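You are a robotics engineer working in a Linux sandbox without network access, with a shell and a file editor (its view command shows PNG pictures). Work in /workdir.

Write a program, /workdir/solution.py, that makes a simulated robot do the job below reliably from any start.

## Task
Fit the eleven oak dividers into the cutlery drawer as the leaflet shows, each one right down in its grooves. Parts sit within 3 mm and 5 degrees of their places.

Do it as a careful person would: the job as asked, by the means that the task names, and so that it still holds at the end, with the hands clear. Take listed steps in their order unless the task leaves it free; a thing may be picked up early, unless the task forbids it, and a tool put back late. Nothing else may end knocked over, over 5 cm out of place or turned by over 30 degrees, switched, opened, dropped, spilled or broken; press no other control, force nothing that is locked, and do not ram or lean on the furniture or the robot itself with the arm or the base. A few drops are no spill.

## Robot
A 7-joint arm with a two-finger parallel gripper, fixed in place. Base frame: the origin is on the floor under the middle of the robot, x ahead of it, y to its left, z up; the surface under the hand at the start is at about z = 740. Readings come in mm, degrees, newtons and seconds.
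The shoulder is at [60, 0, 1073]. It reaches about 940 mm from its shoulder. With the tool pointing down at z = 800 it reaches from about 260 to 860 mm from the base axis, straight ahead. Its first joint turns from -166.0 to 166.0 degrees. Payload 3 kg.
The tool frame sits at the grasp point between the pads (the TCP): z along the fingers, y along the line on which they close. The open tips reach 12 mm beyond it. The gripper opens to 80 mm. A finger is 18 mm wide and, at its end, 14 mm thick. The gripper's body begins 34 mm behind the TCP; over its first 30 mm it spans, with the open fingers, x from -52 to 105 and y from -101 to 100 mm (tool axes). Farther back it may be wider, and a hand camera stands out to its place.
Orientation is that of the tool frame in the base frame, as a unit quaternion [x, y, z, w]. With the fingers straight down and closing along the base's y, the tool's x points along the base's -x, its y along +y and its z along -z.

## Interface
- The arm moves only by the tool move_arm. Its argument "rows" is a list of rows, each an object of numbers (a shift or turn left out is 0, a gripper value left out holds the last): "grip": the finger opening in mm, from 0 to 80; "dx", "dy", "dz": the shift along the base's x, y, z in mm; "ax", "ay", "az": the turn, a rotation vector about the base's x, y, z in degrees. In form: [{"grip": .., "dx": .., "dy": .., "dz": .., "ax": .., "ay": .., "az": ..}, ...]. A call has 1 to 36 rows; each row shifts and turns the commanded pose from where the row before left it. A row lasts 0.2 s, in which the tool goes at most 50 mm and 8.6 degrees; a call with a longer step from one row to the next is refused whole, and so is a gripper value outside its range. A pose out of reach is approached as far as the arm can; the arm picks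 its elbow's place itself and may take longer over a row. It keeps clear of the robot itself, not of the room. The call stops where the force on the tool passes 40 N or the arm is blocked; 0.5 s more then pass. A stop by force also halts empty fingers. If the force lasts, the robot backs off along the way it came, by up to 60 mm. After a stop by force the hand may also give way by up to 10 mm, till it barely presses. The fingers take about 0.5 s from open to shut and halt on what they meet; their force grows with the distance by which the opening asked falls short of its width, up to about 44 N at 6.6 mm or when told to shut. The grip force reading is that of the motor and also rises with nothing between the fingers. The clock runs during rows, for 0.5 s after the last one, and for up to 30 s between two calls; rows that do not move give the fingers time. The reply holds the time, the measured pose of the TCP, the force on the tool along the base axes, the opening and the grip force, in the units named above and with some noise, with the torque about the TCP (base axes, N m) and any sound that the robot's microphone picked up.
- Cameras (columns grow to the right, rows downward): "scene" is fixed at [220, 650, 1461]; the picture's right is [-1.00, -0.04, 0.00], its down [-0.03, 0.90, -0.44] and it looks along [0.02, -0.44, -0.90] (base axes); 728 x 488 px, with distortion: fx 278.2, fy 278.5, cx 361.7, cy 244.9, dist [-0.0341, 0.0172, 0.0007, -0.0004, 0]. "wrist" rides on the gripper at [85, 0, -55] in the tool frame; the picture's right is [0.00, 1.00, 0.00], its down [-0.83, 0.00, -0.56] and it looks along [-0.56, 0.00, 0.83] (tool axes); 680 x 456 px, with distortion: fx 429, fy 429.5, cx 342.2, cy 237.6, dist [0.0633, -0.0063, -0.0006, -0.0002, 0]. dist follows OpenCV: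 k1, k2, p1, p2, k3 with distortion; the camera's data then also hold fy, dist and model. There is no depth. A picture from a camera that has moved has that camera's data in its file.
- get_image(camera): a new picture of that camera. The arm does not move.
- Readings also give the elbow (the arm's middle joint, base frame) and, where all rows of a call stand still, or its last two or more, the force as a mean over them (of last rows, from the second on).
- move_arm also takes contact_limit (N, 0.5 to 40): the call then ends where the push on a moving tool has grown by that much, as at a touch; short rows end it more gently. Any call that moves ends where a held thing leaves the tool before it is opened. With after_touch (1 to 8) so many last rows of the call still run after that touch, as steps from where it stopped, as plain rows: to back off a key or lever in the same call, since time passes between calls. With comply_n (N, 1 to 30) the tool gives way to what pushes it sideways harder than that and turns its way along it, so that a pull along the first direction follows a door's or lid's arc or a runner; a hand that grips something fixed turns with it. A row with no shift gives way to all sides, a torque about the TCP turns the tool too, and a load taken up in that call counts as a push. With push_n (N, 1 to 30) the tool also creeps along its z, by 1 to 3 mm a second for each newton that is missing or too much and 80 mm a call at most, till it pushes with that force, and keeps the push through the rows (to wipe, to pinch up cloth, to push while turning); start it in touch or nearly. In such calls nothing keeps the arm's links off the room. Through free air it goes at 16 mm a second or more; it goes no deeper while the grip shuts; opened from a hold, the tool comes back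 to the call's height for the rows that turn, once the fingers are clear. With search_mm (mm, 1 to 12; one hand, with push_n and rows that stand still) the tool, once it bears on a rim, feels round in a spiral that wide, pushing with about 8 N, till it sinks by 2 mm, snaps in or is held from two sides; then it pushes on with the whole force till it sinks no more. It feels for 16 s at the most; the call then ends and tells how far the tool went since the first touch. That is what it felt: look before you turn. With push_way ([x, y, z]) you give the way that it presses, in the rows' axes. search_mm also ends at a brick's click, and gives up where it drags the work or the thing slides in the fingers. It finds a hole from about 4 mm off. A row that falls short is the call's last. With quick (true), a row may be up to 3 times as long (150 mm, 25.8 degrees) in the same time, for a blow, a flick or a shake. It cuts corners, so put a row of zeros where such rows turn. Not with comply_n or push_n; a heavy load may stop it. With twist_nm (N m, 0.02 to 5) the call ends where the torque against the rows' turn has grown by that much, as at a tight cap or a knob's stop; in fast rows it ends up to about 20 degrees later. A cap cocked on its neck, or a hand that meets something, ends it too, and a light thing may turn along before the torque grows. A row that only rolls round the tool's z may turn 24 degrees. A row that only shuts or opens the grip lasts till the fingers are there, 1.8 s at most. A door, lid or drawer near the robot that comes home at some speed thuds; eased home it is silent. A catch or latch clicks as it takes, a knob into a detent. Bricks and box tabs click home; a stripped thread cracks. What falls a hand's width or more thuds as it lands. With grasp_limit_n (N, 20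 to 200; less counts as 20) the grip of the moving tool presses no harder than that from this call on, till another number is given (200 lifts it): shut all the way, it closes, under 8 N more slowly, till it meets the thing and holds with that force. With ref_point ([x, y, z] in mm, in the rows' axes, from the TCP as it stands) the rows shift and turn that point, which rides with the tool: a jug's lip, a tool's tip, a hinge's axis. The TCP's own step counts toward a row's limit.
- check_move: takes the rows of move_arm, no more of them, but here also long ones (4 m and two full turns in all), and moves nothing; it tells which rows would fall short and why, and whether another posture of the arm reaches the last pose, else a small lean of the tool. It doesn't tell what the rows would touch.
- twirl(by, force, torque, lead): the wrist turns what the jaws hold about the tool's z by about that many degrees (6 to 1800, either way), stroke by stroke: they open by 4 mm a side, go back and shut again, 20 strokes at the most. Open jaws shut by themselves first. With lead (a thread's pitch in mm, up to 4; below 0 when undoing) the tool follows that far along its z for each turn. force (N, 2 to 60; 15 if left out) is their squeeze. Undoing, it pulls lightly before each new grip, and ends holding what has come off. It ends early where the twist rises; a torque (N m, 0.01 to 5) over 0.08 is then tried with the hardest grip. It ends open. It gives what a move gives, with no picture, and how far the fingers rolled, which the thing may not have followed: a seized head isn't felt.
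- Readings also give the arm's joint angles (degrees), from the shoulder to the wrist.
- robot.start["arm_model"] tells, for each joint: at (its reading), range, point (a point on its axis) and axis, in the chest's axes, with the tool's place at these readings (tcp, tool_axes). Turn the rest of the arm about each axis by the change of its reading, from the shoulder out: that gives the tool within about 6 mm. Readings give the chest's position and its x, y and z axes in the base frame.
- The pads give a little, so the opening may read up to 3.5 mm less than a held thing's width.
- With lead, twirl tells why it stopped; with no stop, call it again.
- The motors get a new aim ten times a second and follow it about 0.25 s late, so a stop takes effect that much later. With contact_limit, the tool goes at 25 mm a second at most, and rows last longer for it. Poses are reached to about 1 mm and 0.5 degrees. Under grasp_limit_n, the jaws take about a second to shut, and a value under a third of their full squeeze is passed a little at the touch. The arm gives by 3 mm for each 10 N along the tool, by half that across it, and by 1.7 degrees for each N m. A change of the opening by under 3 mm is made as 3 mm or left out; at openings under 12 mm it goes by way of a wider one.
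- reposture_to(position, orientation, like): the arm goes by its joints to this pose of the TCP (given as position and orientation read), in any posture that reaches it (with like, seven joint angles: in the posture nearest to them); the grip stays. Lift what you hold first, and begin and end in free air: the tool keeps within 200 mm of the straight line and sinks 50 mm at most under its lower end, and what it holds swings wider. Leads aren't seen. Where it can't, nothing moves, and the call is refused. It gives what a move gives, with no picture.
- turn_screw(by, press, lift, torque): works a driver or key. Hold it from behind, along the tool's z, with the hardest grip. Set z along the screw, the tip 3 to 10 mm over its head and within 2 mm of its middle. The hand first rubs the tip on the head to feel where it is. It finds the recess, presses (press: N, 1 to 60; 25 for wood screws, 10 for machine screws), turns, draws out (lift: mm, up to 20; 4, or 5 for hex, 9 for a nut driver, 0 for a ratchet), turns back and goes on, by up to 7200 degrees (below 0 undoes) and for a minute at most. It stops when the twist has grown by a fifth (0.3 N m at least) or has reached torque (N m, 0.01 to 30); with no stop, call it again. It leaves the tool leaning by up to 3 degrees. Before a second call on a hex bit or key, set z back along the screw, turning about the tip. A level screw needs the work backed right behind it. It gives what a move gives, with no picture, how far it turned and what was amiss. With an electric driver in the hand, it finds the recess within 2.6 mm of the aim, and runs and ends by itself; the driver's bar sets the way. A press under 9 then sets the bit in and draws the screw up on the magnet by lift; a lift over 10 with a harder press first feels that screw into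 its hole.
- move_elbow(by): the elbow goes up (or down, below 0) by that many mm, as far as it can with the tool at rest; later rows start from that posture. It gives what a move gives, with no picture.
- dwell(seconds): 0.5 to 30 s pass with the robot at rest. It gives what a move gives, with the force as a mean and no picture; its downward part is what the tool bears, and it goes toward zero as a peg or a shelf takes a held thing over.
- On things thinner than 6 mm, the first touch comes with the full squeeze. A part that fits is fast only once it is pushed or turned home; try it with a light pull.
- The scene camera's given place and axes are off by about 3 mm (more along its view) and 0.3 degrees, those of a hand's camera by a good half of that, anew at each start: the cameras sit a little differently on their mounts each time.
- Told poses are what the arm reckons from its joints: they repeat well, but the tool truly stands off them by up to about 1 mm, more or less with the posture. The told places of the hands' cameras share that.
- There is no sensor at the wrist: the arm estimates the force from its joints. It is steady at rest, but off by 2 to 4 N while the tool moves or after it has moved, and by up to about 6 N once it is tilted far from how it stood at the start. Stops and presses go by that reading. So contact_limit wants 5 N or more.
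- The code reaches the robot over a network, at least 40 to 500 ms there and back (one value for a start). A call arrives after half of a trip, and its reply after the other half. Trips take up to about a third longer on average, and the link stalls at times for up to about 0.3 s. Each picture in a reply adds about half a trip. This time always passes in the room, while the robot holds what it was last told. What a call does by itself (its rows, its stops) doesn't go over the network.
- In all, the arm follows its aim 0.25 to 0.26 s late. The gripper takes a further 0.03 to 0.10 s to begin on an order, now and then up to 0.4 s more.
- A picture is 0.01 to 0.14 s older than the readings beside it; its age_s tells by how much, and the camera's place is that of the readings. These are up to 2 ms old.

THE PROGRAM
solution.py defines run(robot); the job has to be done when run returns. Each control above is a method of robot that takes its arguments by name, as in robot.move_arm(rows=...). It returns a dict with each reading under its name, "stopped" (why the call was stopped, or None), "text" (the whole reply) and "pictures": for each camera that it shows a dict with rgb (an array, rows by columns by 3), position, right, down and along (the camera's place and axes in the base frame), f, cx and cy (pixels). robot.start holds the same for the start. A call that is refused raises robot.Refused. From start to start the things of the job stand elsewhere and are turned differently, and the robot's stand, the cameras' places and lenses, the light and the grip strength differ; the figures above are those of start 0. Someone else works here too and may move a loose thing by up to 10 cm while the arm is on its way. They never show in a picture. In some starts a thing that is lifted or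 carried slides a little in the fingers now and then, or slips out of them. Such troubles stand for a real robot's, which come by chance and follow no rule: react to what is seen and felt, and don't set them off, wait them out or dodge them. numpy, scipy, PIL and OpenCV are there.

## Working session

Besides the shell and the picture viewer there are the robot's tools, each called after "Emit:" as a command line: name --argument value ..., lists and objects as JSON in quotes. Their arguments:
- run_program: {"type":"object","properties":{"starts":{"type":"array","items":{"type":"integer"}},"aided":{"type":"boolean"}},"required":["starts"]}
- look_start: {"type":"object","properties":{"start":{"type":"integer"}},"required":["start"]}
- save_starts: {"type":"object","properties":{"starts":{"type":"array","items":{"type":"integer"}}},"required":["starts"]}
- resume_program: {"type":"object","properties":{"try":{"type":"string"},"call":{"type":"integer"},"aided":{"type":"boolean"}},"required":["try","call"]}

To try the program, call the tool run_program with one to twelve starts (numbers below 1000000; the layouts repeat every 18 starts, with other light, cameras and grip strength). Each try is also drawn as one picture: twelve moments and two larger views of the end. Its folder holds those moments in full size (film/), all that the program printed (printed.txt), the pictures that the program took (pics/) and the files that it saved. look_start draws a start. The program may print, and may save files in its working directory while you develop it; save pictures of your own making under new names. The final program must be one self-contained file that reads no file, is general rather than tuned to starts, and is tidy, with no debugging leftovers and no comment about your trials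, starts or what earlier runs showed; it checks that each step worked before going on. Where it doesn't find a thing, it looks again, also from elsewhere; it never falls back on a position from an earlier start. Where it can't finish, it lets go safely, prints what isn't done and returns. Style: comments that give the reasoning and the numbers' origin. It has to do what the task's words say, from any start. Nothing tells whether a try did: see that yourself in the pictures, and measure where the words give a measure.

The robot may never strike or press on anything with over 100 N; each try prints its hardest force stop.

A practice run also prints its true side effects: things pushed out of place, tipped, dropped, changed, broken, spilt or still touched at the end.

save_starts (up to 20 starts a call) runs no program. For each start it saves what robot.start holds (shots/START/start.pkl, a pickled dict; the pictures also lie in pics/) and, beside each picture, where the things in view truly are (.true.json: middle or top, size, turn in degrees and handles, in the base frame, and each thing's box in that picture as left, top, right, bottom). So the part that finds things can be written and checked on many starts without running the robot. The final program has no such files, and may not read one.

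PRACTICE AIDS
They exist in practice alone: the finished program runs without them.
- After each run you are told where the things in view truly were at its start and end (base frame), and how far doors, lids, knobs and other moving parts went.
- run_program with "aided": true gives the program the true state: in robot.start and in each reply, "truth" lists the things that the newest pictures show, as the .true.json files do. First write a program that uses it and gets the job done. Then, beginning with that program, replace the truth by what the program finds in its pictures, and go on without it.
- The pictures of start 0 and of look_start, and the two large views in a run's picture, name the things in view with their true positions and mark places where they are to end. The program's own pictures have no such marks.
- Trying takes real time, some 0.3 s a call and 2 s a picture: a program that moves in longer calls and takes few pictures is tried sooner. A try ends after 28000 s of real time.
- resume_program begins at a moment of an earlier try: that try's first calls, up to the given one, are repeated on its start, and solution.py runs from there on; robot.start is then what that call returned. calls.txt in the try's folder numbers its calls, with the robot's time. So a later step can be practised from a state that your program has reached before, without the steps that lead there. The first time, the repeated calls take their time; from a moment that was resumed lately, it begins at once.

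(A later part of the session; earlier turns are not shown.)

```bash
cd /workdir && sed -n 275,600p src/c_job.py
```

```text
                break
        return height

    def travel(self, target):
        """Swings over to a pose. If the arm falls short, it tries again from its plainest posture."""
        # The elbow wanders sideways while the hand is tilted, and the third joint tells how far.
        wound = abs(self.arm.joints[2]) > 60 and tilt_of(target) < 25 and not self.kind
        if wound or not self.arm.swing(target, self.height_for(target)):
            self.arm.unwind()
            if not self.arm.swing(target, self.height_for(target)):
                raise Trouble('the arm was stopped on its way')

    # ------------------------------------------------------------ using the fingertips

    def touch(self, tool, beyond=7):
        """Comes down with shut fingers until they press with 10 N, or are that far below a pose."""
        arm, above = self.arm, pose(z=62) @ tool
        shift, turn = gap(arm.aim, above)
        if shift > 120 or turn > 45 or not arm.reaches(tool):
            self.travel(above)
        arm.move(raised(arm.aim, above[2, 3]), step=10)
        if arm.width > 1:
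            arm.grip(0)
        arm.move(above, step=15)
        return not (arm.move(pose(z=5) @ tool, step=5, contact_limit=12)
                    and arm.move(pose(z=-beyond) @ tool, step=1, contact_limit=10))

    def drag(self, tool, shift):
        """Draws a board along under the fingertips, which grip it better than the table does."""
        arm = self.arm
        # A board that lies aslant may sink away under the fingers before it bears them.
        if self.touch(tool, 25):
            arm.move(pose(*shift) @ arm.aim, step=8, push_n=8)
            arm.aim = arm.tool
        arm.move(pose(z=30) @ arm.aim, step=10)

    # ------------------------------------------------------------ taking a board from its stand

    def grasp(self, kind, board):
        """The tool's pose for a board in a stand, leant back only as far as the reach demands."""
        board = pose(*board[:3, 3], yaw=self.outward(board, 0))
        tools = [board @ working_grip(kind, pitch) for pitch in range(0, 21, 5)]
        return next((tool for tool in tools if self.arm.reaches(tool)), tools[-1])

    def seize(self, tool, width):
        """Goes the last 4 cm along the fingers and shuts them. True if they hold that width."""
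        arm, opening = self.arm, self.arm.width
        if arm.move(tool @ pose(z=-40), tool @ pose(z=-24), step=25):
            if not arm.move(tool, step=4, contact_limit=10):
                arm.move(arm.tool @ pose(z=-1))
            if gap(arm.tool, tool)[0] < 4:
                arm.grip(0)
                # The pads give, so the opening reads about 0.5 mm under the width.
                if abs(arm.width + 0.5 - width) < 0.9 + 0.03 * width:
                    return True
                arm.grip(opening)
        arm.move(arm.aim @ pose(z=-30), step=8)
        return False

    def in_slot(self, picture, stand, place):
        """The fit of a board in its stand, and by how much its top leans over to the stand's +y."""
        # The slots are so wide that a board can tip over by 12 degrees and stay like that.
        leans = [place.pose @ pose(0, 9.4 * side, 0, roll=-12 * side) for side in (0, 1, -1)]
        fits = [fit_flat(picture, TOPS[place.kind], stand.pose @ T) for T in leans]
        fit = fits[0] if fits[0].support > 0.8 else max(fits, key=lambda fit: fit.support)
        return fit, (inv(stand.pose @ place.pose) @ fit.pose)[1, 3]

    def take_hold(self, stand, place):
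        """Looks at a board in its stand and grips it. False if that did not work out."""
        arm, kind = self.arm, place.kind
        board = stand.pose @ place.pose
        # Aimed 30 mm short of the middle, the picture takes in both ends.
        self.travel(arm.aimed(raised(self.grasp(kind, board), CRUISE),
                              carry(pose(*board[:3, 3], yaw=self.outward(board, 0)), (-30, 0, 0))))
        if abs(arm.width - OPENING) > 1:
            arm.grip(OPENING)
        picture = self.look()
        if not self.follow(stand, picture):
            self.find(stand)
            return False
        # A board that leans, or a neighbour that leans toward it, leaves no room for a finger.
        for other in stand.boards:
            apart = other.pose[1, 3] - place.pose[1, 3]
            if abs(apart) < 1.5 * STAND_PITCH:
                fit, lean = self.in_slot(picture, stand, other)
                if fit.support > 0.5 and abs(lean) > 5 and lean * apart <= 0:
                    LOG(' LEANS', other.kind, lean)  # DBG
                    self.drag(pose(z=TIP + 4) @ self.grasp(other.kind, fit.pose), -lean * stand.pose[:3, 1])
                    return False
        fit, _ = self.in_slot(picture, stand, place)
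        LOG(' board', place.kind, fit.x, fit.support)  # DBG
        if fit.support < 0.6 or not self.seize(self.grasp(kind, fit.pose), SIZES[kind][1]):
            return False
        # The pads bring the board into their middle plane.
        x, _, z, _, pitch, _ = parts_of(inv(fit.pose) @ arm.tool @ DOWN)
        turned = 180 * (abs(yaw_of(inv(fit.pose) @ arm.tool @ DOWN)) > 90)
        self.held = inv(pose(x, 0, z, pitch=pitch, yaw=turned) @ DOWN)
        LOG(' prior', parts_of(inv(fit.pose) @ arm.tool @ DOWN))  # DBG
        return True

    def make_room(self, stand, place):
        """Slides a stand away from the drawer where the hand would meet the drawer's front."""
        away = stand.pose[:3, 1] * -np.sign((inv(stand.pose) @ self.drawer.pose)[1, 3])
        clearance = self.gauge([self.drawer])

        def shortfall(board):
            hand = carry(self.grasp(board.kind, stand.pose @ board.pose), hand_points(OPENING))
            return next(s for s in range(200) if clearance(hand + away * s) > 4)

        needed = shortfall(place)
        if not needed:
            return True
        LOG(' room', needed)  # DBG
        handles = [board for board in stand.boards if not shortfall(board)]
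        if not handles:
            raise Trouble(f'the {stand.name} is too close to the drawer')
        if self.take_hold(stand, min(handles, key=lambda board: abs(board.pose[1, 3]))):
            shift = pose(*away * (needed + 3))
            self.arm.load = 0.0
            self.arm.move(shift @ self.arm.aim, step=4, contact_limit=15)
            self.arm.grip(OPENING)
            stand.pose = shift @ stand.pose
        return False

    def pick(self, kind):
        """Lifts a board of this kind from its stand; one that is not found there counts as loose."""
        stand = next(stand for stand in self.stands if any(b.kind == kind for b in stand.boards))
        for _ in range(8):
            # The nearest to the drawer first, while others are left by which to slide the stand.
            place = min((board for board in stand.boards if board.kind == kind),
                        key=lambda board: gap(stand.pose @ board.pose, self.drawer.pose)[0])
            if self.make_room(stand, place) and self.take_hold(stand, place):
                self.kind = kind
                break
        else:
            self.loose = stand.pose @ place.pose
        stand.boards = [board for board in stand.boards if board is not place]
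        if self.kind:
            self.lift()

    # ------------------------------------------------------------ taking a loose board

    def as_seen(self, stand, pictures):
        """A copy of a stand with its boards where their tops show: a falling board pushes them."""
        any(self.follow(stand, picture) for picture in pictures[1::2])
        seen = copy.copy(stand)
        seen.boards = []
        for place in stand.boards:
            fit, lean = max((self.in_slot(picture, stand, place) for picture in pictures),
                            key=lambda found: found[0].hits.sum())
            seen.boards.append(Place(place.kind, place.pose @ pose(y=lean * (fit.support > 0.7))))
        return seen

    def seek(self, kind):
        """The pose of the loose board: it is sought where it last was, then all along the table."""
        self.find(self.drawer)
        for stand in self.stands:
            if stand.boards and gap(stand.pose, self.loose)[0] < 250:
                # With the board lying across it, a stand may be past recognising.
                with contextlib.suppress(Trouble):
                    self.find(stand)
        spots = [self.loose @ pose(z=-HEIGHT / 2)] * 2 + [self.drawer.pose @ pose(x) for x in (-300, 0, 300)]
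        found = []
        for spot, turn in zip(spots, (0, 25, 0, -20, 0)):
            spot = raised(spot, min(spot[2, 3], self.table + 50))
            pictures = self.look_round(spot[:3, 3], self.arm.azimuth(spot) + turn)
            if len(pictures) < 2:
                continue
            self.scene = [self.drawer] + [self.as_seen(stand, pictures) for stand in self.stands]
            fits = locate(pictures, kind, [(thing.whole(), thing.pose) for thing in self.scene],
                          self.oak - 0.05, [self.loose])
            LOG(' seek', len(pictures), [(parts_of(inv(self.drawer.pose) @ f.pose), f.hits.sum(), f.support, f.depth) for f in fits[:3]])  # DBG
            # A board in plain view shows some 70 % of its edges; chance fits get up to 50 %.
            found += [fit for fit in fits[:1] if fit.support > 0.45 and fit.hits.sum() > 2 * SIZES[kind][0]]
            if found and found[-1].support > 0.6:
                break
        if not found:
            raise Trouble(f'the {kind} that was lost could not be found')
        return max(found, key=lambda fit: fit.support).pose

    def grips(self, kind, board):
        """Grips from above on a board at this pose, the handiest first."""
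        length, thickness = SIZES[kind]
        options = []

        def add(cost, board, on_board, width, fit):
            # The pads turn the board into their middle plane, so the hand may come a little askew.
            for roll in (0, -6, 6) if width == HEIGHT else (0, -14, 14):
                tool = board @ on_board @ pose(roll=roll)
                if tilt_of(tool) < 42:
                    options.append((cost + abs(roll) + tilt_of(tool) / 4, Grip(tool, inv(on_board), width, fit)))

        for flip, turn, pitch in itertools.product(ways_up(kind), (0, 180), range(0, 21, 5)):
            add(pitch / 2 - 100, board @ flip, pose(yaw=turn) @ working_grip(kind, pitch), thickness, True)
        for quarter in range(4):
            side = pose(z=-HEIGHT / 2, roll=90 * quarter)
            # By its width, the tips pass the board's far face or, where it lies flat, stop short of it.
            width, heights = ((thickness, (21, 26)), (HEIGHT, (0, 13 - thickness / 2, 16 - thickness / 2)))[quarter % 2]
            for height, turn, pitch, x in itertools.product(
                    heights, (0, 180), (0, -12, 12, -25, 25, -40, 40, -55, 55), span(length / 2 - 20, (length - 40) / 12)):
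                cost = 2 * (height - heights[0]) + abs(pitch) / 4 + abs(abs(x) - 60) / 10
                add(cost, board, side @ pose(x, 0, height, pitch=pitch, yaw=turn) @ DOWN, width, False)
        return [grip for _, grip in sorted(options, key=lambda option: option[0])]

    def rests(self, kind, standing):
        """Poses on the front panel's top, on which a board can be put down to be gripped anew.

        The hand that stands a board up lies on its side with one finger under it, so that end
        of the board juts out beyond the panel, toward the robot.
        """
        (back, _, _), (face, end, top) = FRONT
        turns = ways_up(kind) if standing else [pose(roll=roll) @ pose(z=HEIGHT / 2) for roll in (90, -90)]
        height = HEIGHT if standing else SIZES[kind][1] / 2
        return [self.drawer.pose @ pose((back + face) / 2, self.robot_side() * (end - inset), top + height, yaw=yaw) @ turn
                for inset in (100, 45, 30, 18) for yaw in (90, -90) for turn in turns]

    def plan(self, kind, board):
        """A grip on the loose board, and where to put it down unless that grip will do for fitting."""
        arm, clearance = self.arm, self.gauge(self.scene)
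        toward_robot = self.drawer.pose[:3, 1] * self.robot_side()
        grips = [grip for grip in self.grips(kind, board) if arm.reaches(grip.tool)
                 and all(gap(grip.tool @ MOUNT, tool @ MOUNT)[0] > 20 for tool in self.missed)]
        hands = {width: hand_points(width + 9) for width in (SIZES[kind][1], HEIGHT)}

        def free(tool, width, margin):
            hand = carry(tool, hands[width])
            return clearance(hand) > margin and self.off_leaflet(hand)

        @functools.cache
        def room(i):
            """How far a grip keeps off other things, and its palm and camera off the board."""
            grip = grips[i]
            hand = carry(grip.tool, hands[grip.width])
            behind = hand[hands[grip.width][:, 2] < -30]
            own = distances(carry(inv(board), behind), BOARDS[kind].boxes).min() - 2
            return min(clearance(hand), own) if self.off_leaflet(hand) else -1

        def handy(tool, width):
            upright = tilt_of(tool) < 58 and abs(tool[2, 1]) < 0.1 and arm.reaches(tool)
            sideways = abs(tool[2, 1]) > 0.99 and tool[:3, 0] @ toward_robot > 0.88
            return (upright or sideways) and free(tool, width, 4)

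        # What cannot be stood up at once is first laid flat where the hand is free to choose.
        for standing, margin in ((True, 2.5), (True, 0.6), (False, 2.5), (False, 0.6)):
            rests = self.rests(kind, standing)
            for i, grip in enumerate(grips):
                if room(i) > margin:
                    if grip.fit:
                        return grip, None
                    for rest in rests:
                        if handy(rest @ inv(grip.held), grip.width):
                            return grip, rest
        return None, None

    def draw_out(self, kind, board):
        """Drags a board at which the hand cannot get to the nearest place where it can."""
        clearance = self.gauge(self.scene)
        length, thickness = SIZES[kind]
        points, middle = carry(board, BOARDS[kind].points[::3]), carry(board, (0, 0, -HEIGHT / 2))
        faces = carry(board, list(itertools.product(span(length / 2, 5), span(thickness / 2, 5), span(25, 5) - 25)))
        resting = min(clearance(points + (0, 0, 2)), 0) - 1
        # Drawn off whatever it leans on, it will lie flat at the height of its lowest point.
        flat = pose(*middle[:2], points[:, 2].min() + thickness / 2 + 1, yaw=yaw_of(board))
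        lying = flat @ pose(roll=90) @ pose(z=HEIGHT / 2)
        grips = [flat @ pose(end * (length / 2 - 32), 0, 15 - thickness / 2, pitch=pitch, yaw=turn) @ DOWN
                 for end in (1, -1, 0) for pitch in (0, -25, 25) for turn in (0, 180)]
        tools = []
        for along, across in itertools.product((0, 35, -35, 70, -70), (0, 0.25, -0.25, 0.5, -0.5)):
            spot = carry(flat, (along, across * np.ptp(carry(inv(flat), points)[:, 1]), 0))
            near = faces[np.linalg.norm((faces - spot)[:, :2], axis=1) < 14, 2]
            if len(near):
                # Beside the drawer, the hand only fits if it is about square to it.
                tip = pose(*spot[:2], near.max() - 2, yaw=yaw_of(self.drawer.pose))
                leans = poses_from([0], [0], [0], [0], (0, -10, 10, -22, 22, -35, 35),
                                   np.add.outer((0, 6, -6, 15, -15), (0, 90, 180, 270)).ravel())[0]
                tools += list(tip @ leans @ pose(z=TIP + 3) @ DOWN)

        def free(tool, hand):
            placed = carry(tool, hand)
            return self.arm.reaches(tool, 4) and clearance(placed) > 1.5 and self.off_leaflet(placed)

        def on_table(point):
            """The table's edge is not known, but the table is as deep as the front panel is wide."""
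            x, y, _ = carry(inv(self.drawer.pose), point)
            return y * self.robot_side() < 130 and abs(x) < 500

        def promising(shift):
            there = carry(pose(*shift) @ lying, BOARDS[kind].points[::3])
            return (on_table(middle + shift) and clearance(there) > -0.5 and self.off_leaflet(there)
                    and any(free(pose(*shift) @ grip, opened) for grip in grips))

        shut, opened = hand_points(0), hand_points(HEIGHT + 9)
        tools = [tool for tool in tools if free(tool, shut)]
        steps = sorted(itertools.product(span(195, 15), span(195, 15), [0]), key=np.linalg.norm)[5:]
        for shift in filter(promising, steps @ flat[:3, :3].T):
            end = pose(*shift)
            way = [between(end, np.eye(4), share) for share in np.linspace(0, 1, 16)]
            if all(clearance(carry(T, points) + (0, 0, 2)) > resting for T in way):
                for tool in tools:
                    if on_table(carry(end @ tool, (0, 0, TIP))) and all(free(T @ tool, shut) for T in way):
                        LOG(' DRAW', shift)  # DBG
                        self.travel(pose(z=62) @ tool)
                        self.drag(tool, shift)
                        self.loose = end @ lying
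                        return
        raise Trouble(f'the {kind} lies where the hand cannot get at it')

    def push_out(self, kind, board, stand):
        """Pushes a board that lies between others along its length until one end juts out.

        Dragged under the fingertips, it would take the stand along.
        """
        arm, clearance = self.arm, self.gauge(self.scene)
        half, middle = SIZES[kind][0] / 2, carry(board, (0, 0, -HEIGHT / 2))
        shut = hand_points(0)
        # The fingertips pass 3 mm over the combs, or higher up where the board allows it.
        lowest = max(middle[2] - 6, stand.pose[2, 3] + COMB_TOP + 3)
        for turn in (180, 0):
            ahead = pose(*middle, yaw=self.outward(board, 0) + turn)
            # The stand's boards end 115 mm from its middle, and the palm needs 7 cm beyond that.
            shift = ahead[:3, 0] * (185 - half + carry(inv(ahead), stand.pose[:3, 3])[0])
            for pitch, across, yaw in itertools.product(
                    (0, 12, -12, 24, -24, 36, -36), (0, 6, -6, 12, -12), (0, 180, 90, 270)):
                tool = ahead @ pose(y=across, pitch=pitch) @ pose(yaw=yaw) @ DOWN
                # The fingers come down 6 mm behind the board's end.
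                low = carry(inv(ahead) @ tool, shut)
```

```bash
cd /workdir && cat src/b_arm.py && cat cov2.py && cat dropper.py && cat mkresume.py
```

```text
# ---------------------------------------------------------------- the arm

DOWN = pose(pitch=180)   # fingers down; the camera is behind them and looks along +x
MOUNT = pose(85, 0, -55, roll=-34.2, yaw=90)     # the wrist camera in the tool's frame, as told
TIP = 12.0               # the fingers reach this far beyond the TCP
CRUISE = TABLE_Z + 190   # height of the TCP at which a held board passes 3 cm over the front panel


def hand_points(opening):
    """Points on the fingers, the hand, its camera and the wrist behind them (tool frame)."""
    fingers = [(x, side * (opening / 2 + share * (14 + max(0, -4 - z) * 0.56)), z)
               for x in (-9, 0, 9) for side in (1, -1) for share in (0, 0.5, 1)
               for z in np.linspace(-34, TIP, 10)]
    underside = [(x, y, -np.interp(abs(y), (88, 98, 102), (34, 41, 50)))
                 for x in range(-32, 33, 8) for y in range(-102, 103, 6)]
    flanks = [(x, y, z) for x in (-32, 0, 32) for y in range(-102, 103, 17) for z in (-55, -75, -95)]
    camera = [(x, y, z) for x in range(42, 107, 8) for y in (-24, -8, 8, 24) for z in (-49, -67, -85)]
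    wrist = [(55 * np.cos(a), 55 * np.sin(a), z) for a in np.radians(range(0, 360, 30))
             for z in range(-240, -59, 30)]
    return np.array(fingers + underside + flanks + camera + wrist, float)


class Trouble(Exception):
    """A step did not work, and trying it again has not helped."""


class Slipped(Exception):
    """The board has left the fingers."""


def tilt_of(tool):
    """How far the fingers are from pointing straight down."""
    return np.degrees(np.arccos(np.clip(-tool[2, 2], -1, 1)))


def heading_of(tool):
    return yaw_of(tool @ DOWN)


def raised(T, z):
    """The same pose at another height."""
    return pose(z=z - T[2, 3]) @ T


def between(a, b, share):
    turn = Rotation.from_matrix(b[:3, :3] @ a[:3, :3].T).as_rotvec()
    T = np.eye(4)
    T[:3, :3] = Rotation.from_rotvec(share * turn).as_matrix() @ a[:3, :3]
    T[:3, 3] = a[:3, 3] + share * (b[:3, 3] - a[:3, 3])
    return T


def difference(a, b):
    """Shift and rotation vector that lead from pose a to pose b, in the base's axes."""
    turn = Rotation.from_matrix(b[:3, :3] @ a[:3, :3].T).as_rotvec(degrees=True)
    return np.r_[b[:3, 3] - a[:3, 3], turn]


def gap(a, b):
    """How far two poses are apart, in mm and in degrees."""
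    return np.linalg.norm(difference(a, b).reshape(2, 3), axis=1)


class Arm:
    """The robot, moved by poses. `aim` is the commanded pose, `tool` the measured one."""

    def __init__(self, robot):
        self.robot = robot
        # The readings lie a constant millimetre or so off the poses told with the pictures.
        # All poses here are reckoned as the pictures have them.
        self.offset = np.zeros(3)
        self.read(robot.start)
        self.aim = Picture(robot.start['pictures']['wrist']).told @ inv(MOUNT)
        self.offset, self.tool = (self.aim - self.tool)[:3, 3], self.aim
        self.shoulder = np.add(robot.start['chest position'], robot.start['arm_model']['point'][0])
        self.correction = np.eye(4)      # from the camera's told pose to its true one
        self.load = 0.0                  # the opening at which something is held

    def read(self, reply):
        self.tool = pose(*self.offset + reply['position'])
        self.tool[:3, :3] = Rotation.from_quat(reply['orientation']).as_matrix()
        self.width, self.joints = reply['width'], reply['joint angles']
        self.force = np.array(reply['wrist_force'], float)
        self.reply = reply  # DBG

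    def move(self, *targets, step=40.0, turn=8.0, **options):
        """Goes straight through the targets, `step` mm a row at most. True if it got there."""
        path = [self.aim]
        for target in targets:
            count = int(np.ceil(max(*gap(path[-1], target) / (step, turn), 1)))
            path += [between(path[-1], target, (i + 1) / count) for i in range(count)]
        for first in range(0, len(path) - 1, 35):
            part = path[first:first + 36]
            rows = [dict(zip(('dx', 'dy', 'dz', 'ax', 'ay', 'az'), difference(a, b).tolist()))
                    for a, b in zip(part, part[1:])]
            reply = self.robot.move_arm(rows=rows + [{'dz': 0.0}], **options)
            self.read(reply)
            LOG('  mv', len(rows), 'e', difference(part[-1], self.tool), 'F', self.force, 'M', reply['moment'], 'w', self.width, 'j', np.round(self.joints).astype(int).tolist(), 't', reply['time_s'], reply['stopped'] or '')  # DBG
            if self.width < self.load - 4:
                self.aim, self.load = self.tool, 0.0
                raise Slipped
            if reply['stopped'] or gap(part[-1], self.tool)[0] > 8:
                if not reply['stopped']: LOG('  SHORT', reply['text'].replace('\n', ' | '))  # DBG
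                # The robot takes its aim back along the path to where the tool has got.
                fine = [between(a, b, s) for a, b in zip(part, part[1:]) for s in np.arange(0, 1.01, 0.1)]
                self.aim = min(fine, key=lambda T: gap(T, self.tool).sum())
                if gap(self.aim, self.tool)[0] > 2:
                    self.aim = self.tool
                return False
            self.aim = part[-1]
        if 'contact_limit' not in options:
            # The tool goes in steps of 1 mm and 0.5 degrees, so one reading in free air tells
            # little; an error that lasts is taken in over several.
            self.aim = between(self.aim, self.tool, 0.3)
        return True

    def grip(self, width):
        self.read(self.robot.move_arm(rows=[{'grip': float(width)}, {'dz': 0.0}]))
        self.load = self.width * (width == 0)
        LOG('  grip', width, self.width, self.reply['grasp_force'], 'F', self.force)  # DBG

    def azimuth(self, tool):
        x, y, _ = tool[:3, 3] - self.shoulder
        return np.degrees(np.arctan2(y, x))

    def wrist_for(self, tool):
        """The last joint's angle at a pose, taken in the middle 360 degrees of its range.

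        Its range is -209 to 119; with the tool down it is the arm's azimuth less the heading.
        """
        return wrap(self.azimuth(tool) - heading_of(tool) + 45) - 45

    def reaches(self, tool, spare=14):
        """Whether a pose keeps a little off the stretched and the folded arm and the wrist's stops.

        From the arm's model: the wrist is 207 mm behind the TCP and 88 mm nearer to the shoulder,
        and can be from 212 to 719 mm from the shoulder.
        """
        wrist = carry(tool, (0, 0, -207)) - self.shoulder
        along = wrist @ tool[:3, 2]
        across = np.linalg.norm(wrist - along * tool[:3, 2]) - 88
        return 240 < np.hypot(along, across) < 705 and abs(self.wrist_for(tool) + 45) < 164 - spare

    def route(self, target, height):
        """Poses that swing from above the tool to above the target, at least at that height."""
        start, end = (raised(T, max(T[2, 3], height)) for T in (self.aim, target))
        swing = self.azimuth(end) - self.azimuth(start)
        # Of the two ways round, the one that keeps the last joint within its range.
        turn = wrap(heading_of(end) - heading_of(start))
        turn += 360 * round((swing - (self.wrist_for(end) - self.joints[6]) - turn) / 360)
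        unturned = pose(*end[:3, 3], yaw=-turn) @ pose(*-end[:3, 3]) @ end
        count = int(max(gap(start, end)[0] / 28, (abs(turn) + gap(start, unturned)[1]) / 5)) + 1
        path = [start]
        for i in range(1, count + 1):
            share = (1 - np.cos(np.pi * i / count)) / 2      # eases in and out
            T = between(start, unturned, share)
            path.append(pose(*T[:3, 3], yaw=share * turn) @ pose(*-T[:3, 3]) @ T)
        return path

    def swing(self, target, height):
        return self.move(*self.route(target, height), target, step=45, turn=8.3)

    def perch(self, azimuth):
        """A pose high over the table's near edge, well away from everything."""
        return pose(*self.shoulder[:2], TABLE_Z + 390, yaw=azimuth) @ pose(400) @ DOWN

    def unwind(self):
        """Brings the elbow back over the line from the shoulder to the hand."""
        azimuth = self.azimuth(self.aim)
        perch = self.perch(azimuth)
        self.swing(perch, CRUISE + 60)
        self.read(self.robot.reposture_to(position=(perch[:3, 3] - self.offset).tolist(),
                                          orientation=Rotation.from_matrix(perch[:3, :3]).as_quat().tolist(),
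                                          like=[azimuth, -20, 0, 130, 0, 70, 0]))
        LOG(' UNWIND', self.joints, difference(perch, self.tool), self.reply['time_s'], self.reply['stopped'])  # DBG
        self.aim = self.tool

    def aimed(self, tool, point, past=None):
        """The pose shifted level so that the camera sees a point straight ahead, or behind `past`."""
        camera = tool @ MOUNT
        way = camera[:3, 2] if past is None else past - camera[:3, 3]
        seen = camera[:3, 3] + way * (point[2] - camera[2, 3]) / way[2]
        return pose(*(point - seen)) @ tool

    def viewpoint(self, point, heading, distance, pitch=0.0):
        """The pose from which the camera sees a point from that distance."""
        tool = pose(yaw=heading) @ pose(pitch=-pitch) @ DOWN
        return pose(*(point - carry(tool @ MOUNT, (0, 0, distance)))) @ tool

    def look(self):
        picture = Picture(self.robot.get_image(camera='wrist')['pictures']['wrist'])
        picture.tool = picture.told @ inv(MOUNT)
        picture.camera = picture.told @ self.correction
        for side in (1, -1):
            for thick, low, high in ((15, -8, TIP), (28, -34, -3)):
                finger = corners((-10, side * self.width / 2, low), (10, side * (self.width / 2 + thick), high))
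                picture.cover(carry(picture.tool, finger), 10)
        KEEP(picture, self)  # DBG
        self.offset += 0.2 * (picture.tool - self.tool)[:3, 3]
        self.tool = picture.tool
        return picture
from mock import *
import collections,sys
rng=np.random.default_rng(int(sys.argv[1])); res=collections.Counter(); t0=time.time()
while time.time()-t0<float(sys.argv[2]):
    s=int(rng.integers(18)); k=int(rng.integers(11)); job=job_of(s,k); kind=PLACES[k].kind; L,th=SIZES[kind]
    st=min(job.stands,key=lambda t:gap(t.pose,job.src)[0]); y0=(inv(st.pose)@job.src)[1,3]; side=rng.choice([-1,1])
    nb=[i for i,b in enumerate(st.boards) if abs(b.pose[1,3]-y0-33*side)<2]
    if nb:
        lean=rng.choice([0,9]); b=st.boards[nb[0]]; st.boards[nb[0]]=Place(b.kind,b.pose@pose(y=side*lean))
    cl=job.gauge([st]); foot=rng.uniform(-14,8)
    pts=poses_from(span(L/2,L/20),[-th/2,th/2],span(25,2.5)-25,[0],[0],[0])[1][:,:3]
    for a in range(5,91,1):
        B=st.pose@pose(0,y0+side*(foot+th/2),COMB_TOP+.2,roll=-side*a)@pose(0,-side*th/2,50)
        if cl(carry(B,pts))<0: break
    if abs((inv(st.pose)@B@pose(z=-25))[1,3])>abs(st.body.boxes[-1,1,1])-3: continue
    # the stand is slid clear of the drawer before the first board is taken
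    for _ in range(40):
        if job.gauge([job.drawer])(carry(job.grasp(kind,st.pose@pose(y=y0)),hand_points(20)))>4: break
        d=pose(*st.pose[:3,1]*-np.sign((inv(st.pose)@job.drawer.pose)[1,3])); st.pose=d@st.pose; B=d@B
    job.travel=lambda *a:None; job.arm.grip=lambda w:None; job.arm.move=lambda *a,**o:True
    g,r=job.plan(kind,B); out='grip'
    if not g:
        try:
            job.push_out(kind,B,st); M=inv(st.pose)@job.loose; e=np.sign(M[0,3])
            for p in range(0,20):
                T=st.pose@pose(e*65,0,COMB_TOP,pitch=e*p)@pose(-e*65,0,-COMB_TOP)@M
                if carry(T,pts)[:,2].min()<741: break
            g,r=job.plan(kind,T); out='push' if g else 'push-nogrip'
        except Trouble: out='FAIL'
    res['aslant' if a<80 else 'flat',out]+=1
    if out in('FAIL','push-nogrip'): print(out,s,k,side,a,'r',np.hypot(*job.src[:2,3]).round(),'to drawer',side*np.sign((inv(st.pose)@job.drawer.pose)[1,3]),out!='FAIL' and (np.hypot(*T[:2,3]).round(),p),flush=True)
print(sorted(res.items()))


class _Dropper:
    """Practice only: opens the fingers at a random row of each board's first carry."""
    def __init__(self, robot):
        self._r = robot; self.done = set(); self.left = None
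        self.rng = np.random.default_rng(int(robot.start['pictures']['wrist']['rgb'][::40, ::40].sum()) + _SEED)
    def __getattr__(self, n): return getattr(self._r, n)
    def move_arm(self, rows, **o):
        job = _JOB[0]; n = len(job.drawer.boards)
        if job.kind and n not in self.done and 'contact_limit' not in o and 'grip' not in rows[0]:
            if self.left is None:
                self.left = int(self.rng.integers(4, 52)) if self.rng.random() < _P else 999
            if self.left < len(rows) - 1:
                k = self.left; rows = [dict(r) for r in rows[:k + 2]]; rows[k]['grip'] = 17.0
                self.done.add(n); self.left = None
                self._r.move_arm(rows=rows); LOG(' DROP', n, job.kind)
                self._r.move_arm(rows=[{'dz': 0.0}])
                return self._r.move_arm(rows=[{'grip': 0.0}, {'dz': 0.0}])
            self.left = max(self.left - len(rows), 0)
        elif job.kind and 'contact_limit' in o:
            self.done.add(n); self.left = None
        return self._r.move_arm(rows=rows, **o)
    def get_image(self, camera):
        r = self._r.get_image(camera=camera)
        if 'truth' in r: _pk.dump(r['truth'], open(f't{_N[0] + 1:03d}.pkl', 'wb'))
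        return r
_SEED, _P = 0, 1.0
_run = run
def run(robot): _run(_Dropper(robot))
"""python mkresume.py 'code' RUN:PIC [RUN:PIC ...] [extra.py]: solution.py that resumes with the state saved at (the nearest of) those pictures; prints the call numbers."""
import sys,glob,pickle,base64,subprocess
code=sys.argv[1]; S=[]
for a in sys.argv[2:]:
    if a.endswith('.py'): continue
    run,n=a.split(':'); n=int(n)
    d=(glob.glob(f'/workdir/data/{run}')+glob.glob(f'/workdir/runs/{run}'))[0]
    s=pickle.load(open(f'{d}/p{n:03d}.pkl','rb')); start=int(d.split('start')[1])%18
    st=pickle.load(open(f'/workdir/shots/{start}/start.pkl','rb')); s['extra']={k:st[k] for k in ('chest position','arm_model')}
    calls=[l.split()[0] for l in open(d+'/calls.txt') if 'get_image' in l]; S.append(s); print(d.split('/')[-1],'call',calls[n-1])
open('/workdir/v/res.py','w').write(f'''

def run(robot):
    import base64
    s=min(_pk.loads(base64.b64decode({base64.b64encode(pickle.dumps(S))!r})),key=lambda s:np.linalg.norm(s['tool'][:3,3]-robot.start['position']))
    for k,v in s['extra'].items(): robot.start.setdefault(k,v)
    job=Job(robot); arm=job.arm; arm.aim=s['aim']; arm.correction=s['correction']; arm.load=arm.width*bool(s['kind'])
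    for k in ('kind','held','loose','oak','table'): setattr(job,k,s[k])
    for t,(T,B) in zip([job.drawer]+job.stands,s['things']): t.pose=T; t.boards=[Place(*b) for b in B]
    job.drawer.boards=PLACES[:len(job.drawer.boards)]; place=(PLACES+[None])[len(job.drawer.boards)]
    try:
'''+''.join('        '+l+'\n' for l in code.split('\n'))+'''    except Trouble as t: print('TROUBLE',t)
''')
subprocess.run(['python','/workdir/build.py','/workdir/v/res.py']+[a for a in sys.argv[2:] if a.endswith('.py')])
```

```bash
cd /workdir && sed -n 582,616p src/c_job.py && cat mock.py && cat src/z_dev.py && cat build.py brief.sh ev.sh && nproc
```

```text
    def push_out(self, kind, board, stand):
        """Pushes a board that lies between others along its length until one end juts out.

        Dragged under the fingertips, it would take the stand along.
        """
        arm, clearance = self.arm, self.gauge(self.scene)
        half, middle = SIZES[kind][0] / 2, carry(board, (0, 0, -HEIGHT / 2))
        shut = hand_points(0)
        # The fingertips pass 3 mm over the combs, or higher up where the board allows it.
        lowest = max(middle[2] - 6, stand.pose[2, 3] + COMB_TOP + 3)
        for turn in (180, 0):
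            ahead = pose(*middle, yaw=self.outward(board, 0) + turn)
            # The stand's boards end 115 mm from its middle, and the palm needs 7 cm beyond that.
            shift = ahead[:3, 0] * (185 - half + carry(inv(ahead), stand.pose[:3, 3])[0])
            for pitch, across, yaw in itertools.product(
                    (0, 12, -12, 24, -24, 36, -36), (0, 6, -6, 12, -12), (0, 180, 90, 270)):
                tool = ahead @ pose(y=across, pitch=pitch) @ pose(yaw=yaw) @ DOWN
                # The fingers come down 6 mm behind the board's end.
                low = carry(inv(ahead) @ tool, shut)
                low = low[low[:, 2] < HEIGHT / 2]
                tool = pose(*ahead[:3, :3] @ (-half - 6 - low[:, 0].max(), 0, lowest - middle[2] - low[:, 2].min())) @ tool
                way = [pose(*shift * share + ahead[:3, 0] * 6) @ tool for share in np.linspace(0, 1, 8)]
                if all(arm.reaches(T, 4) and clearance(carry(T, shut)) > 2 and self.off_leaflet(carry(T, shut))
                       for T in [tool] + way):
                    LOG(' PUSH', shift, turn, pitch, across, yaw)  # DBG
                    self.travel(pose(z=62) @ tool)
                    arm.grip(0)
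                    if arm.move(tool, step=5, contact_limit=10):
                        arm.move(way[-1], step=4, contact_limit=10)
                    arm.move(pose(*-6 * ahead[:3, 0]) @ arm.aim, pose(z=62) @ arm.aim, step=8)
                    self.loose = pose(*shift) @ board
                    return
        raise Trouble(f'the {kind} lies in its stand where the hand cannot get at it')

    def put_down(self, rest, opening):
from rp import *
import solution,time
from lay import layout
solution.LOG=lambda *a: None
class Fake:
    Refused=Exception
    def __init__(s,start): s.start=pickle.load(open(f'/workdir/shots/{start%18}/start.pkl','rb'))
def job_at(run,n):
    p,s=get(run,n); job=Job(Fake(int(run.split('start')[1])))
    for k in ('kind','held','loose','oak','table'): setattr(job,k,s[k])
    for t,(T,B) in zip([job.drawer]+job.stands,s['things']): t.pose=T; t.boards=[Place(*b) for b in B]
    job.arm.aim=s["aim"]; job.scene=[job.drawer]+job.stands; return job
def job_of(start,done):
    """Layout with `done` boards fitted and the next one taken."""
    job=Job(Fake(start)); D,A,B,T=layout(start)
    job.drawer.pose=pose(*D[:2],808,yaw=D[2])
    for st,(x,y,a) in zip(job.stands,(A,B)):
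        best=None
        for turn in (0,180):
            P=pose(x,y,796,yaw=a+turn)
            e=sum(min(np.hypot(*((P@b.pose)[:2,3]-t['centre'][:2])) for t in T if t['name']==b.kind) for b in st.boards)
            if best is None or e<best[0]: best=(e,P)
        st.pose=best[1]
    for pl in PLACES[:done+1]:
        st=next(s for s in job.stands if any(b.kind==pl.kind for b in s.boards))
        b=min((b for b in st.boards if b.kind==pl.kind),key=lambda b:gap(st.pose@b.pose,job.drawer.pose)[0]); st.boards=[o for o in st.boards if o is not b]; job.src=st.pose@b.pose
    job.drawer.boards=PLACES[:done]; job.scene=[job.drawer]+job.stands; return job


import pickle as _pk
np.set_printoptions(precision=2, suppress=True, linewidth=250)
_N = [0]
def _f(a):
    if isinstance(a, (float, np.floating)): return f'{a:.2f}'
    if isinstance(a, (tuple, list)): return '(' + ' '.join(_f(b) for b in a) + ')'
    if isinstance(a, np.ndarray): return '[' + ' '.join(f'{b:.2f}' for b in a.ravel()) + ']'
    return str(a)
def LOG(*a):
    with open('log.txt', 'a') as f: f.write(' '.join(_f(b) for b in a) + '\n')
def KEEP(picture, arm):
    _N[0] += 1
    job = _JOB[0]
    LOG('  PIC', _N[0], 'dtool', difference(arm.tool, picture.tool))
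    state = dict(data={k: v for k, v in picture.data.items() if k != 'rgb'}, tool=picture.tool, camera=picture.camera, width=arm.width, kind=job.kind, held=job.held,
                 things=[(t.pose, [(b.kind, b.pose) for b in t.boards]) for t in [job.drawer] + job.stands], loose=job.loose, correction=arm.correction, oak=job.oak, table=job.table, aim=arm.aim)
    _pk.dump(state, open(f'p{_N[0]:03d}.pkl', 'wb'))
_JOB = [None]
_init = Job.__init__
def _new(self, robot):
    _JOB[0] = self; _init(self, robot)
Job.__init__ = _new
import sys,glob
final='final' in sys.argv
out=''
for f in sorted(glob.glob('/workdir/src/[a-y]_*.py')): out+=open(f).read()
if final: out=''.join(l for l in out.splitlines(True) if not l.rstrip().endswith('# DBG'))
else:
    out+=open('/workdir/src/z_dev.py').read()
    for a in sys.argv[1:]: out+=open(a).read()
open('/workdir/solution.py','w').write(out); compile(out,'s','exec')
#!/bin/bash
# one line per board
for d in /workdir/data/$1*; do echo "## $(basename $d)"; awk '/PIC/{n=$2} /^==/{printf "\n%s %s:", n, substr($2,1,5)} /DROP/{printf " drop"} /SLIPPED/{printf " SLIP@%s", n} /^ seek/{printf " seek"} /^ plan/{printf " plan%d%s", $2, ($3=="True"?"F":($NF=="90.00)"?"S":"L"))} /RETRY/{printf " RETRY@%s", n} /^ press/{printf " p%.1f", $3} /SHORT/{printf " short@%s", n} /UNWIND/{printf " unw"} /DRAW/{printf " DRAW"} /LEANS/{printf " LEAN"} /^ room/{printf " room%s", $2} /^ find/{printf " FIND"} /stopped/&&!/changed|held thing/{printf " STOP@%s", n} /^ final/{if($(NF-1)>2||$NF<0.6) printf " DOUBT"} END{print ""}' $d/log.txt | paste -sd'|' ; done
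#!/bin/bash
# recovery events of a run, with picture numbers
awk '/PIC/{n=$2} /==|DROP|SLIP|seek|plan|RETRY|stopped|press|SHORT|UNWIND|DRAW|LEANS|room/{print n, $0}' /workdir/data/$1*/log.txt | grep -vE 'force on the tool changed|held thing left' | sed -E 's/\.([0-9])[0-9]([] ])/.\1\2/g; s/\) \(\[.*\)\)$/) ../; s/SHORT.*elbow[^|]*/SHORT/' | cut -c1-${2:-150}
2
```

```bash
cd /workdir && sed -n 1,330p src/a_vision.py
```

```text
"""Fit the eleven oak dividers into the cutlery drawer, in the leaflet's order.

The drawer, the two stands and the board in the fingers are located by fitting their edges to
pictures of the wrist camera. The grooves leave 0.4 mm to each side and the arm only reaches its
aim to about 1 mm, so each board is leant, felt into its grooves and then stood up and lowered.

Units are mm, degrees and N. A pose is a 4 x 4 matrix.
"""
import collections
import contextlib
import copy
import functools
import itertools

import cv2
import numpy as np
from scipy import fft, ndimage
from scipy.spatial.transform import Rotation

# ---------------------------------------------------------------- poses


def pose(x=0.0, y=0.0, z=0.0, roll=0.0, pitch=0.0, yaw=0.0):
    """A shift, and turns about x (roll), then y (pitch), then z (yaw)."""
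    T = np.eye(4)
    T[:3, :3] = Rotation.from_euler('xyz', [roll, pitch, yaw], degrees=True).as_matrix()
    T[:3, 3] = x, y, z
    return T


def parts_of(T):
    """The six arguments of pose() that give T."""
    return np.r_[T[:3, 3], Rotation.from_matrix(T[:3, :3]).as_euler('xyz', degrees=True)]


def inv(T):
    return np.linalg.inv(T)


def carry(T, points):
    return np.asarray(points, float) @ T[:3, :3].T + T[:3, 3]


def yaw_of(T):
    return np.degrees(np.arctan2(T[1, 0], T[0, 0]))


def wrap(angle):
    return (angle + 180) % 360 - 180


def corners(low, high):
    return np.array(list(itertools.product(*zip(low, high))), float)


def span(reach, step):
    return np.arange(-reach, reach + 0.01, step)


def unit(vectors):
    return vectors / (np.linalg.norm(vectors, axis=-1, keepdims=True) + 1e-12)


def poses_from(*ranges):
    """pose() of every combination of six lists of arguments, and those arguments."""
    rows = np.array(list(itertools.product(*ranges)), float)
    poses = np.tile(np.eye(4), (len(rows), 1, 1))
    poses[:, :3, 3] = rows[:, :3]
    poses[:, :3, :3] = Rotation.from_euler('xyz', rows[:, 3:], degrees=True).as_matrix()
    return poses, rows


def distances(points, boxes):
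    """From each point to the nearest of the boxes; below 0 inside one."""
    beyond = np.maximum(boxes[:, 0] - points[:, None], points[:, None] - boxes[:, 1])
    return (np.linalg.norm(np.maximum(beyond, 0), axis=2) + np.minimum(beyond.max(2), 0)).min(1)


# ---------------------------------------------------------------- the things
# All sizes were measured by fitting these models to close pictures from many sides.

TABLE_Z = 740.0
HEIGHT = 50.0            # of every board
PLAY = 0.4               # between a board and each side, or the bottom, of its groove
LANES = (-56.0, 0.0, 56.0)     # where the lengthwise boards cross the crosswise ones
NOTCH = 10.8             # width of the boards' own grooves and slots
NOTCH_DEPTH = 3.0
EASED = 1.1              # radius of the boards' edges
BEVEL = 0.15             # from further off, they make a top face look this much smaller all round

# The drawer's frame: origin in the middle of the box at the height of its rim, x toward its back.
RIM = 68.0               # above the table
FLOOR = 12.0 - RIM
SEATED = FLOOR + HEIGHT  # top of a board that is right down
INNER_X, INNER_Y, WALL, GROOVE_DEPTH = 210.0, 107.0, 14.0, 4.0
FRONT = ((-242.0, -138.0, -RIM), (-224.0, 138.0, 105.0 - RIM))      # the tall front panel
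KNOB = ((-261.0, -13.0, -28.5), (-242.0, 13.0, -2.5))
LINER_X, GROOVED_X, SLOTTED_X = 203.6, 33.4, (90.4, 146.4)

# A stand's frame: origin in the middle of the boards' tops, x along the boards.
STAND_TOP = 56.0         # above the table
STAND_PITCH = 33.0
COMB_X, COMB_TOP, PLATE_TOP = (47.0, 65.0), 18.0 - STAND_TOP, 6.0 - STAND_TOP

# Length and thickness. A board's frame: origin in the middle of its top, x along it. A liner has
# its grooves on its +y face, the grooved divider on both.
SIZES = {'end liner': (221.2, 12.0), 'grooved divider': (221.2, 12.0),
         'three-slot divider': (221.2, 10.0), 'two-slot divider': (163.2, 10.0),
         'plain divider': (230.0, 10.0)}
CROSSWISE = ('end liner', 'grooved divider', 'three-slot divider')
SLOTTED = ('three-slot divider', 'two-slot divider')
STANDS = {'stand of crosswise boards': ('end liner', 'three-slot divider', 'grooved divider',
                                        'end liner', 'three-slot divider'),
          'stand of lengthwise boards': ('plain divider', 'two-slot divider') * 3}


class Shape:
    """The edges by which a thing is found, as points with directions, and its solid boxes."""

    def __init__(self, points, along, boxes):
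        self.points, self.along, self.boxes = points, along, np.array(boxes, float)

    @classmethod
    def from_edges(cls, edges, boxes, spacing):
        points, along = [], []
        for a, b in np.array(edges, float):
            length = np.linalg.norm(b - a)
            # Corners are blurred, so the points keep a little way from them.
            count = int((length - 3) / spacing) + 1
            steps = np.linspace(1.5, length - 1.5, count) if count > 1 else [length / 2]
            points += [a + (b - a) * s / length for s in steps]
            along += [(b - a) / length] * len(steps)
        return cls(np.array(points), np.array(along), boxes)

    @classmethod
    def joined(cls, members):
        """One shape from (shape, pose) pairs whose poses turn by quarter turns at most."""
        boxes = np.concatenate([carry(T, s.boxes) for s, T in members])
        return cls(np.concatenate([carry(T, s.points) for s, T in members]),
                   np.concatenate([s.along @ T[:3, :3].T for s, T in members]), np.sort(boxes, 1))

    def only(self, keep):
        return Shape(self.points[keep], self.along[keep], self.boxes)


def outline(points, z=0.0):
    return [((*a, z), (*b, z)) for a, b in zip(points, points[1:] + points[:1])]


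def rectangle(x0, y0, x1, y1, z=0.0):
    return outline([(x0, y0), (x1, y0), (x1, y1), (x0, y1)], z)


def prism(faces):
    """The edges of two outlines and those that join them."""
    return [edge for face in faces for edge in zip(face, face[1:] + face[:1])] + list(zip(*faces))


def board_shape(kind):
    """All edges of a board: its outline with the grooves or slots, drawn out to a prism."""
    x, y = (size / 2 - BEVEL for size in SIZES[kind])
    middles = {'two-slot divider': (-28.0, 28.0), 'plain divider': ()}.get(kind, LANES)
    notches = [(middle - NOTCH / 2 - BEVEL, middle + NOTCH / 2 + BEVEL) for middle in middles]
    cuts = [-x, *itertools.chain(*notches), x]

    def side(face, bottom):
        """One long side of the outline, notched from `face` to `bottom` if those differ."""
        steps = [p for a, b in notches for p in ((a, face), (a, bottom), (b, bottom), (b, face))]
        return [(-x, face), *steps * int(face != bottom), (x, face)]

    if kind in SLOTTED:
        top, low = (-HEIGHT / 2, -HEIGHT) if kind == 'three-slot divider' else (0, -HEIGHT / 2)
        points = side(0, top) + side(-HEIGHT, low)[::-1]
        faces = [[(a, face, c) for a, c in points] for face in (-y, y)]
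        core = ((-x, -y, low), (x, y, top))
    else:
        grooved = {'end liner': (1, 0), 'grooved divider': (1, 1)}.get(kind, (0, 0))
        left, right = y - NOTCH_DEPTH * np.array(grooved)
        points = side(y, left) + side(-y, -right)[::-1]
        faces = [[(a, b, face) for a, b in points] for face in (0, -HEIGHT)]
        core = ((-x, -right, -HEIGHT), (x, left, 0))
    boxes = [((a, -y, -HEIGHT), (b, y, 0)) for a, b in zip(cuts[::2], cuts[1::2])]
    return Shape.from_edges(prism(faces), boxes + [core], 3.0)


def stand_shape(slots):
    """A plate with two combs; `slots` lists the middles and thicknesses of the boards."""
    x, y = COMB_X[1], slots[-1][0] + 14
    cuts = [-y, *(middle + side * (thickness / 2 + 1) for middle, thickness in slots for side in (-1, 1)), y]
    teeth = [(a, c, b, d) for a, b in (COMB_X, (-x, -COMB_X[0])) for c, d in zip(cuts[::2], cuts[1::2])]
    solids = [(tooth, PLATE_TOP, COMB_TOP) for tooth in teeth] + [((-x, -y, x, y), -STAND_TOP, PLATE_TOP)]
    edges = [prism([[(*p, z) for p in ((a, c), (b, c), (b, d), (a, d))] for z in heights])
             for (a, c, b, d), *heights in solids]
    boxes = [((a, c, low), (b, d, high)) for (a, c, b, d), low, high in solids]
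    return Shape.from_edges(sum(edges, []), boxes, 3.0)


def drawer_shape():
    """The rim with its five pairs of grooves, and the top of the front panel."""
    grooves = [(x - t / 2 - PLAY, x + t / 2 + PLAY) for x, t in (
        (-LINER_X, 12), (GROOVED_X, 12), (SLOTTED_X[0], 10), (SLOTTED_X[1], 10), (LINER_X, 12))]
    x, y, deep = INNER_X + WALL, INNER_Y + WALL, INNER_Y + GROOVE_DEPTH
    side = [p for a, b in grooves for p in ((a, INNER_Y), (a, deep), (b, deep), (b, INNER_Y))][1:-1]
    edges = outline(side + [(a, -b) for a, b in side[::-1]]) + rectangle(-x, -y, x, y)
    edges += rectangle(*FRONT[0][:2], *FRONT[1][:2], FRONT[1][2])
    boxes = [FRONT, KNOB, ((-x, -y, -RIM), (-INNER_X, y, 0)), ((INNER_X, -y, -RIM), (x, y, 0)),
             ((-x, deep, -RIM), (x, y, 0)), ((-x, -y, -RIM), (x, -deep, 0)), ((-x, -y, -RIM), (x, y, FLOOR))]
    for (_, a), (b, _) in zip(grooves, grooves[1:]):
        boxes += [((a, INNER_Y, -RIM), (b, deep, 0)), ((a, -deep, -RIM), (b, -INNER_Y, 0))]
    return Shape.from_edges(edges, boxes, 3.0)


DRAWER = drawer_shape()
BOARDS = {kind: board_shape(kind) for kind in SIZES}
TOPS = {kind: shape.only(shape.points[:, 2] > -0.1) for kind, shape in BOARDS.items()}

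# ---------------------------------------------------------------- pictures


class Picture:
    """A picture with its camera; `blind` marks the pixels that the hand and its load cover."""

    def __init__(self, data):
        self.data = data
        axes = np.array([data['right'], data['down'], data['along']], float).T
        self.told = np.eye(4)
        self.told[:3, :3] = Rotation.from_matrix(axes).as_matrix()
        self.told[:3, 3] = data['position']
        self.camera = self.told
        # Scaled to one brightness, so that the thresholds hold under any light.
        rgb = data['rgb'].astype(np.float32)
        self.rgb = cv2.GaussianBlur(rgb * np.float32(110 / max(rgb.mean(), 1)), (0, 0), 0.8)
        self.slopes = [cv2.Sobel(self.rgb, cv2.CV_32F, *way) / 8 for way in ((1, 0), (0, 1))]
        self.blind = np.ones(rgb.shape[:2], np.uint8)
        self.blind[6:-4, 4:-4] = 0

    def pixels(self, seen):
        """Where points given in the camera's frame appear; -1000 for those far out of view."""
        d = self.data
        k1, k2, p1, p2, k3 = d['dist']
        depth = np.maximum(seen[..., 2], 1.0)
        x, y = seen[..., 0] / depth, seen[..., 1] / depth
        r = x * x + y * y
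        radial = 1 + r * (k1 + r * (k2 + r * k3))
        uv = np.stack([d['f'] * (x * radial + 2 * p1 * x * y + p2 * (r + 2 * x * x)) + d['cx'],
                       d['fy'] * (y * radial + p1 * (r + 2 * y * y) + 2 * p2 * x * y) + d['cy']], -1)
        return np.where(((r < 4) & (seen[..., 2] > 1))[..., None], uv, -1000.0)

    def project(self, points):
        return self.pixels(carry(inv(self.camera), points))

    def rays(self, uv):
        """The lines of sight of pixels, as unit vectors in the base frame."""
        d = self.data
        lens = np.array([[d['f'], 0, d['cx']], [0, d['fy'], d['cy']], [0, 0, 1]], float)
        flat = cv2.undistortPoints(uv.reshape(-1, 1, 2), lens, np.array(d['dist'], float))[:, 0]
        return unit(np.c_[flat, np.ones(len(flat))] @ self.camera[:3, :3].T).reshape(*uv.shape[:-1], 3)

    def cover(self, points, margin):
        """Marks the hull of these points (base frame) as blind, with a margin in pixels."""
        uv = self.project(points)
        uv = uv[uv[:, 0] > -1000]
        if len(uv) > 2:
            hull = cv2.convexHull(np.round(uv).astype(np.int32))
            cv2.fillConvexPoly(self.blind, hull, 1)
            cv2.polylines(self.blind, [hull], True, 1, 2 * margin)

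    def sees(self, uv):
        return sample(self.blind, uv, cv2.INTER_NEAREST, 1) == 0

    def strength(self, uv, normals):
        """How fast the colour changes along the normals, in grey levels a pixel."""
        slope = sum(sample(s, uv) * normals[..., i, None] for i, s in enumerate(self.slopes))
        return np.linalg.norm(slope, axis=-1)


def sample(image, uv, how=cv2.INTER_LINEAR, outside=0):
    flat = uv.reshape(-1, 2).astype(np.float32)
    # OpenCV's maps may not be longer than 32767 either way, so the list is folded into rows.
    grid = np.pad(flat, ((0, 1024 - len(flat) % 1024), (0, 0))).reshape(-1, 1024, 2)
    values = cv2.remap(image, grid, None, how, borderValue=outside)
    return values.reshape(-1, *image.shape[2:])[:len(flat)].reshape(uv.shape[:-1] + image.shape[2:])


def hidden(eye, points, boxes):
    """Which points have one of the boxes between them and the eye."""
    rays = (eye - points + 1e-9)[:, None]
    near, far = ((boxes[:, i] + inset - points[:, None]) / rays for i, inset in ((0, .3), (1, -.3)))
    enter, leave = np.minimum(near, far).max(2), np.maximum(near, far).min(2)
    return ((enter < leave) & (leave > 0) & (enter < 1)).any(1)


def edge_pixels(picture, seen, along):
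    """Pixels, unit normals and pixels per mm of edge points given in the camera's frame."""
    uv = picture.pixels(seen)
    tangent = 10 * (picture.pixels(seen + 0.1 * along) - uv) + 1e-9
    scale = np.linalg.norm(tangent, axis=-1)
    return uv, tangent[..., ::-1] * [1, -1] / scale[..., None], scale


def shape_pixels(picture, shape, poses):
    """edge_pixels of a shape at each of many poses in the base frame."""
    seen = inv(picture.camera) @ poses
    turn = seen[:, :3, :3].transpose(0, 2, 1)
    return edge_pixels(picture, shape.points @ turn + seen[:, None, :3, 3], shape.along @ turn)


# A real edge changes by 3 grey levels a pixel or more; grain and wood figure stay under that.
FAINTEST = 3.0


class Match:
    """For each visible edge point of a shape, the picture's best edge within `reach` pixels."""

    def __init__(self, picture, shape, in_camera, reach):
        uv, normals, _ = edge_pixels(picture, carry(in_camera, shape.points),
                                     shape.along @ in_camera[:3, :3].T)
        keep = picture.sees(uv)
        keep[keep] = ~hidden(inv(in_camera)[:3, 3], shape.points[keep], shape.boxes)
        self.picture, self.points, self.along = picture, shape.points[keep], shape.along[keep]
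        uv, self.normals = uv[keep], normals[keep]
        steps = np.arange(-reach - 0.5, reach + 0.6, 0.5)
        across = self.normals[:, None]
        profile = picture.strength(uv[:, None] + across * steps[:, None], across)
        before, middle, after = profile[:, :-2], profile[:, 1:-1], profile[:, 2:]
        peaks = middle * ((middle >= before) & (middle > after))
        best = (peaks * np.exp(-0.5 * (steps[1:-1] / reach) ** 2)).argmax(1)
        rows = np.arange(len(uv))
        self.strength = peaks[rows, best]
        # A parabola through the samples one pixel to each side gives the fraction of a pixel.
```

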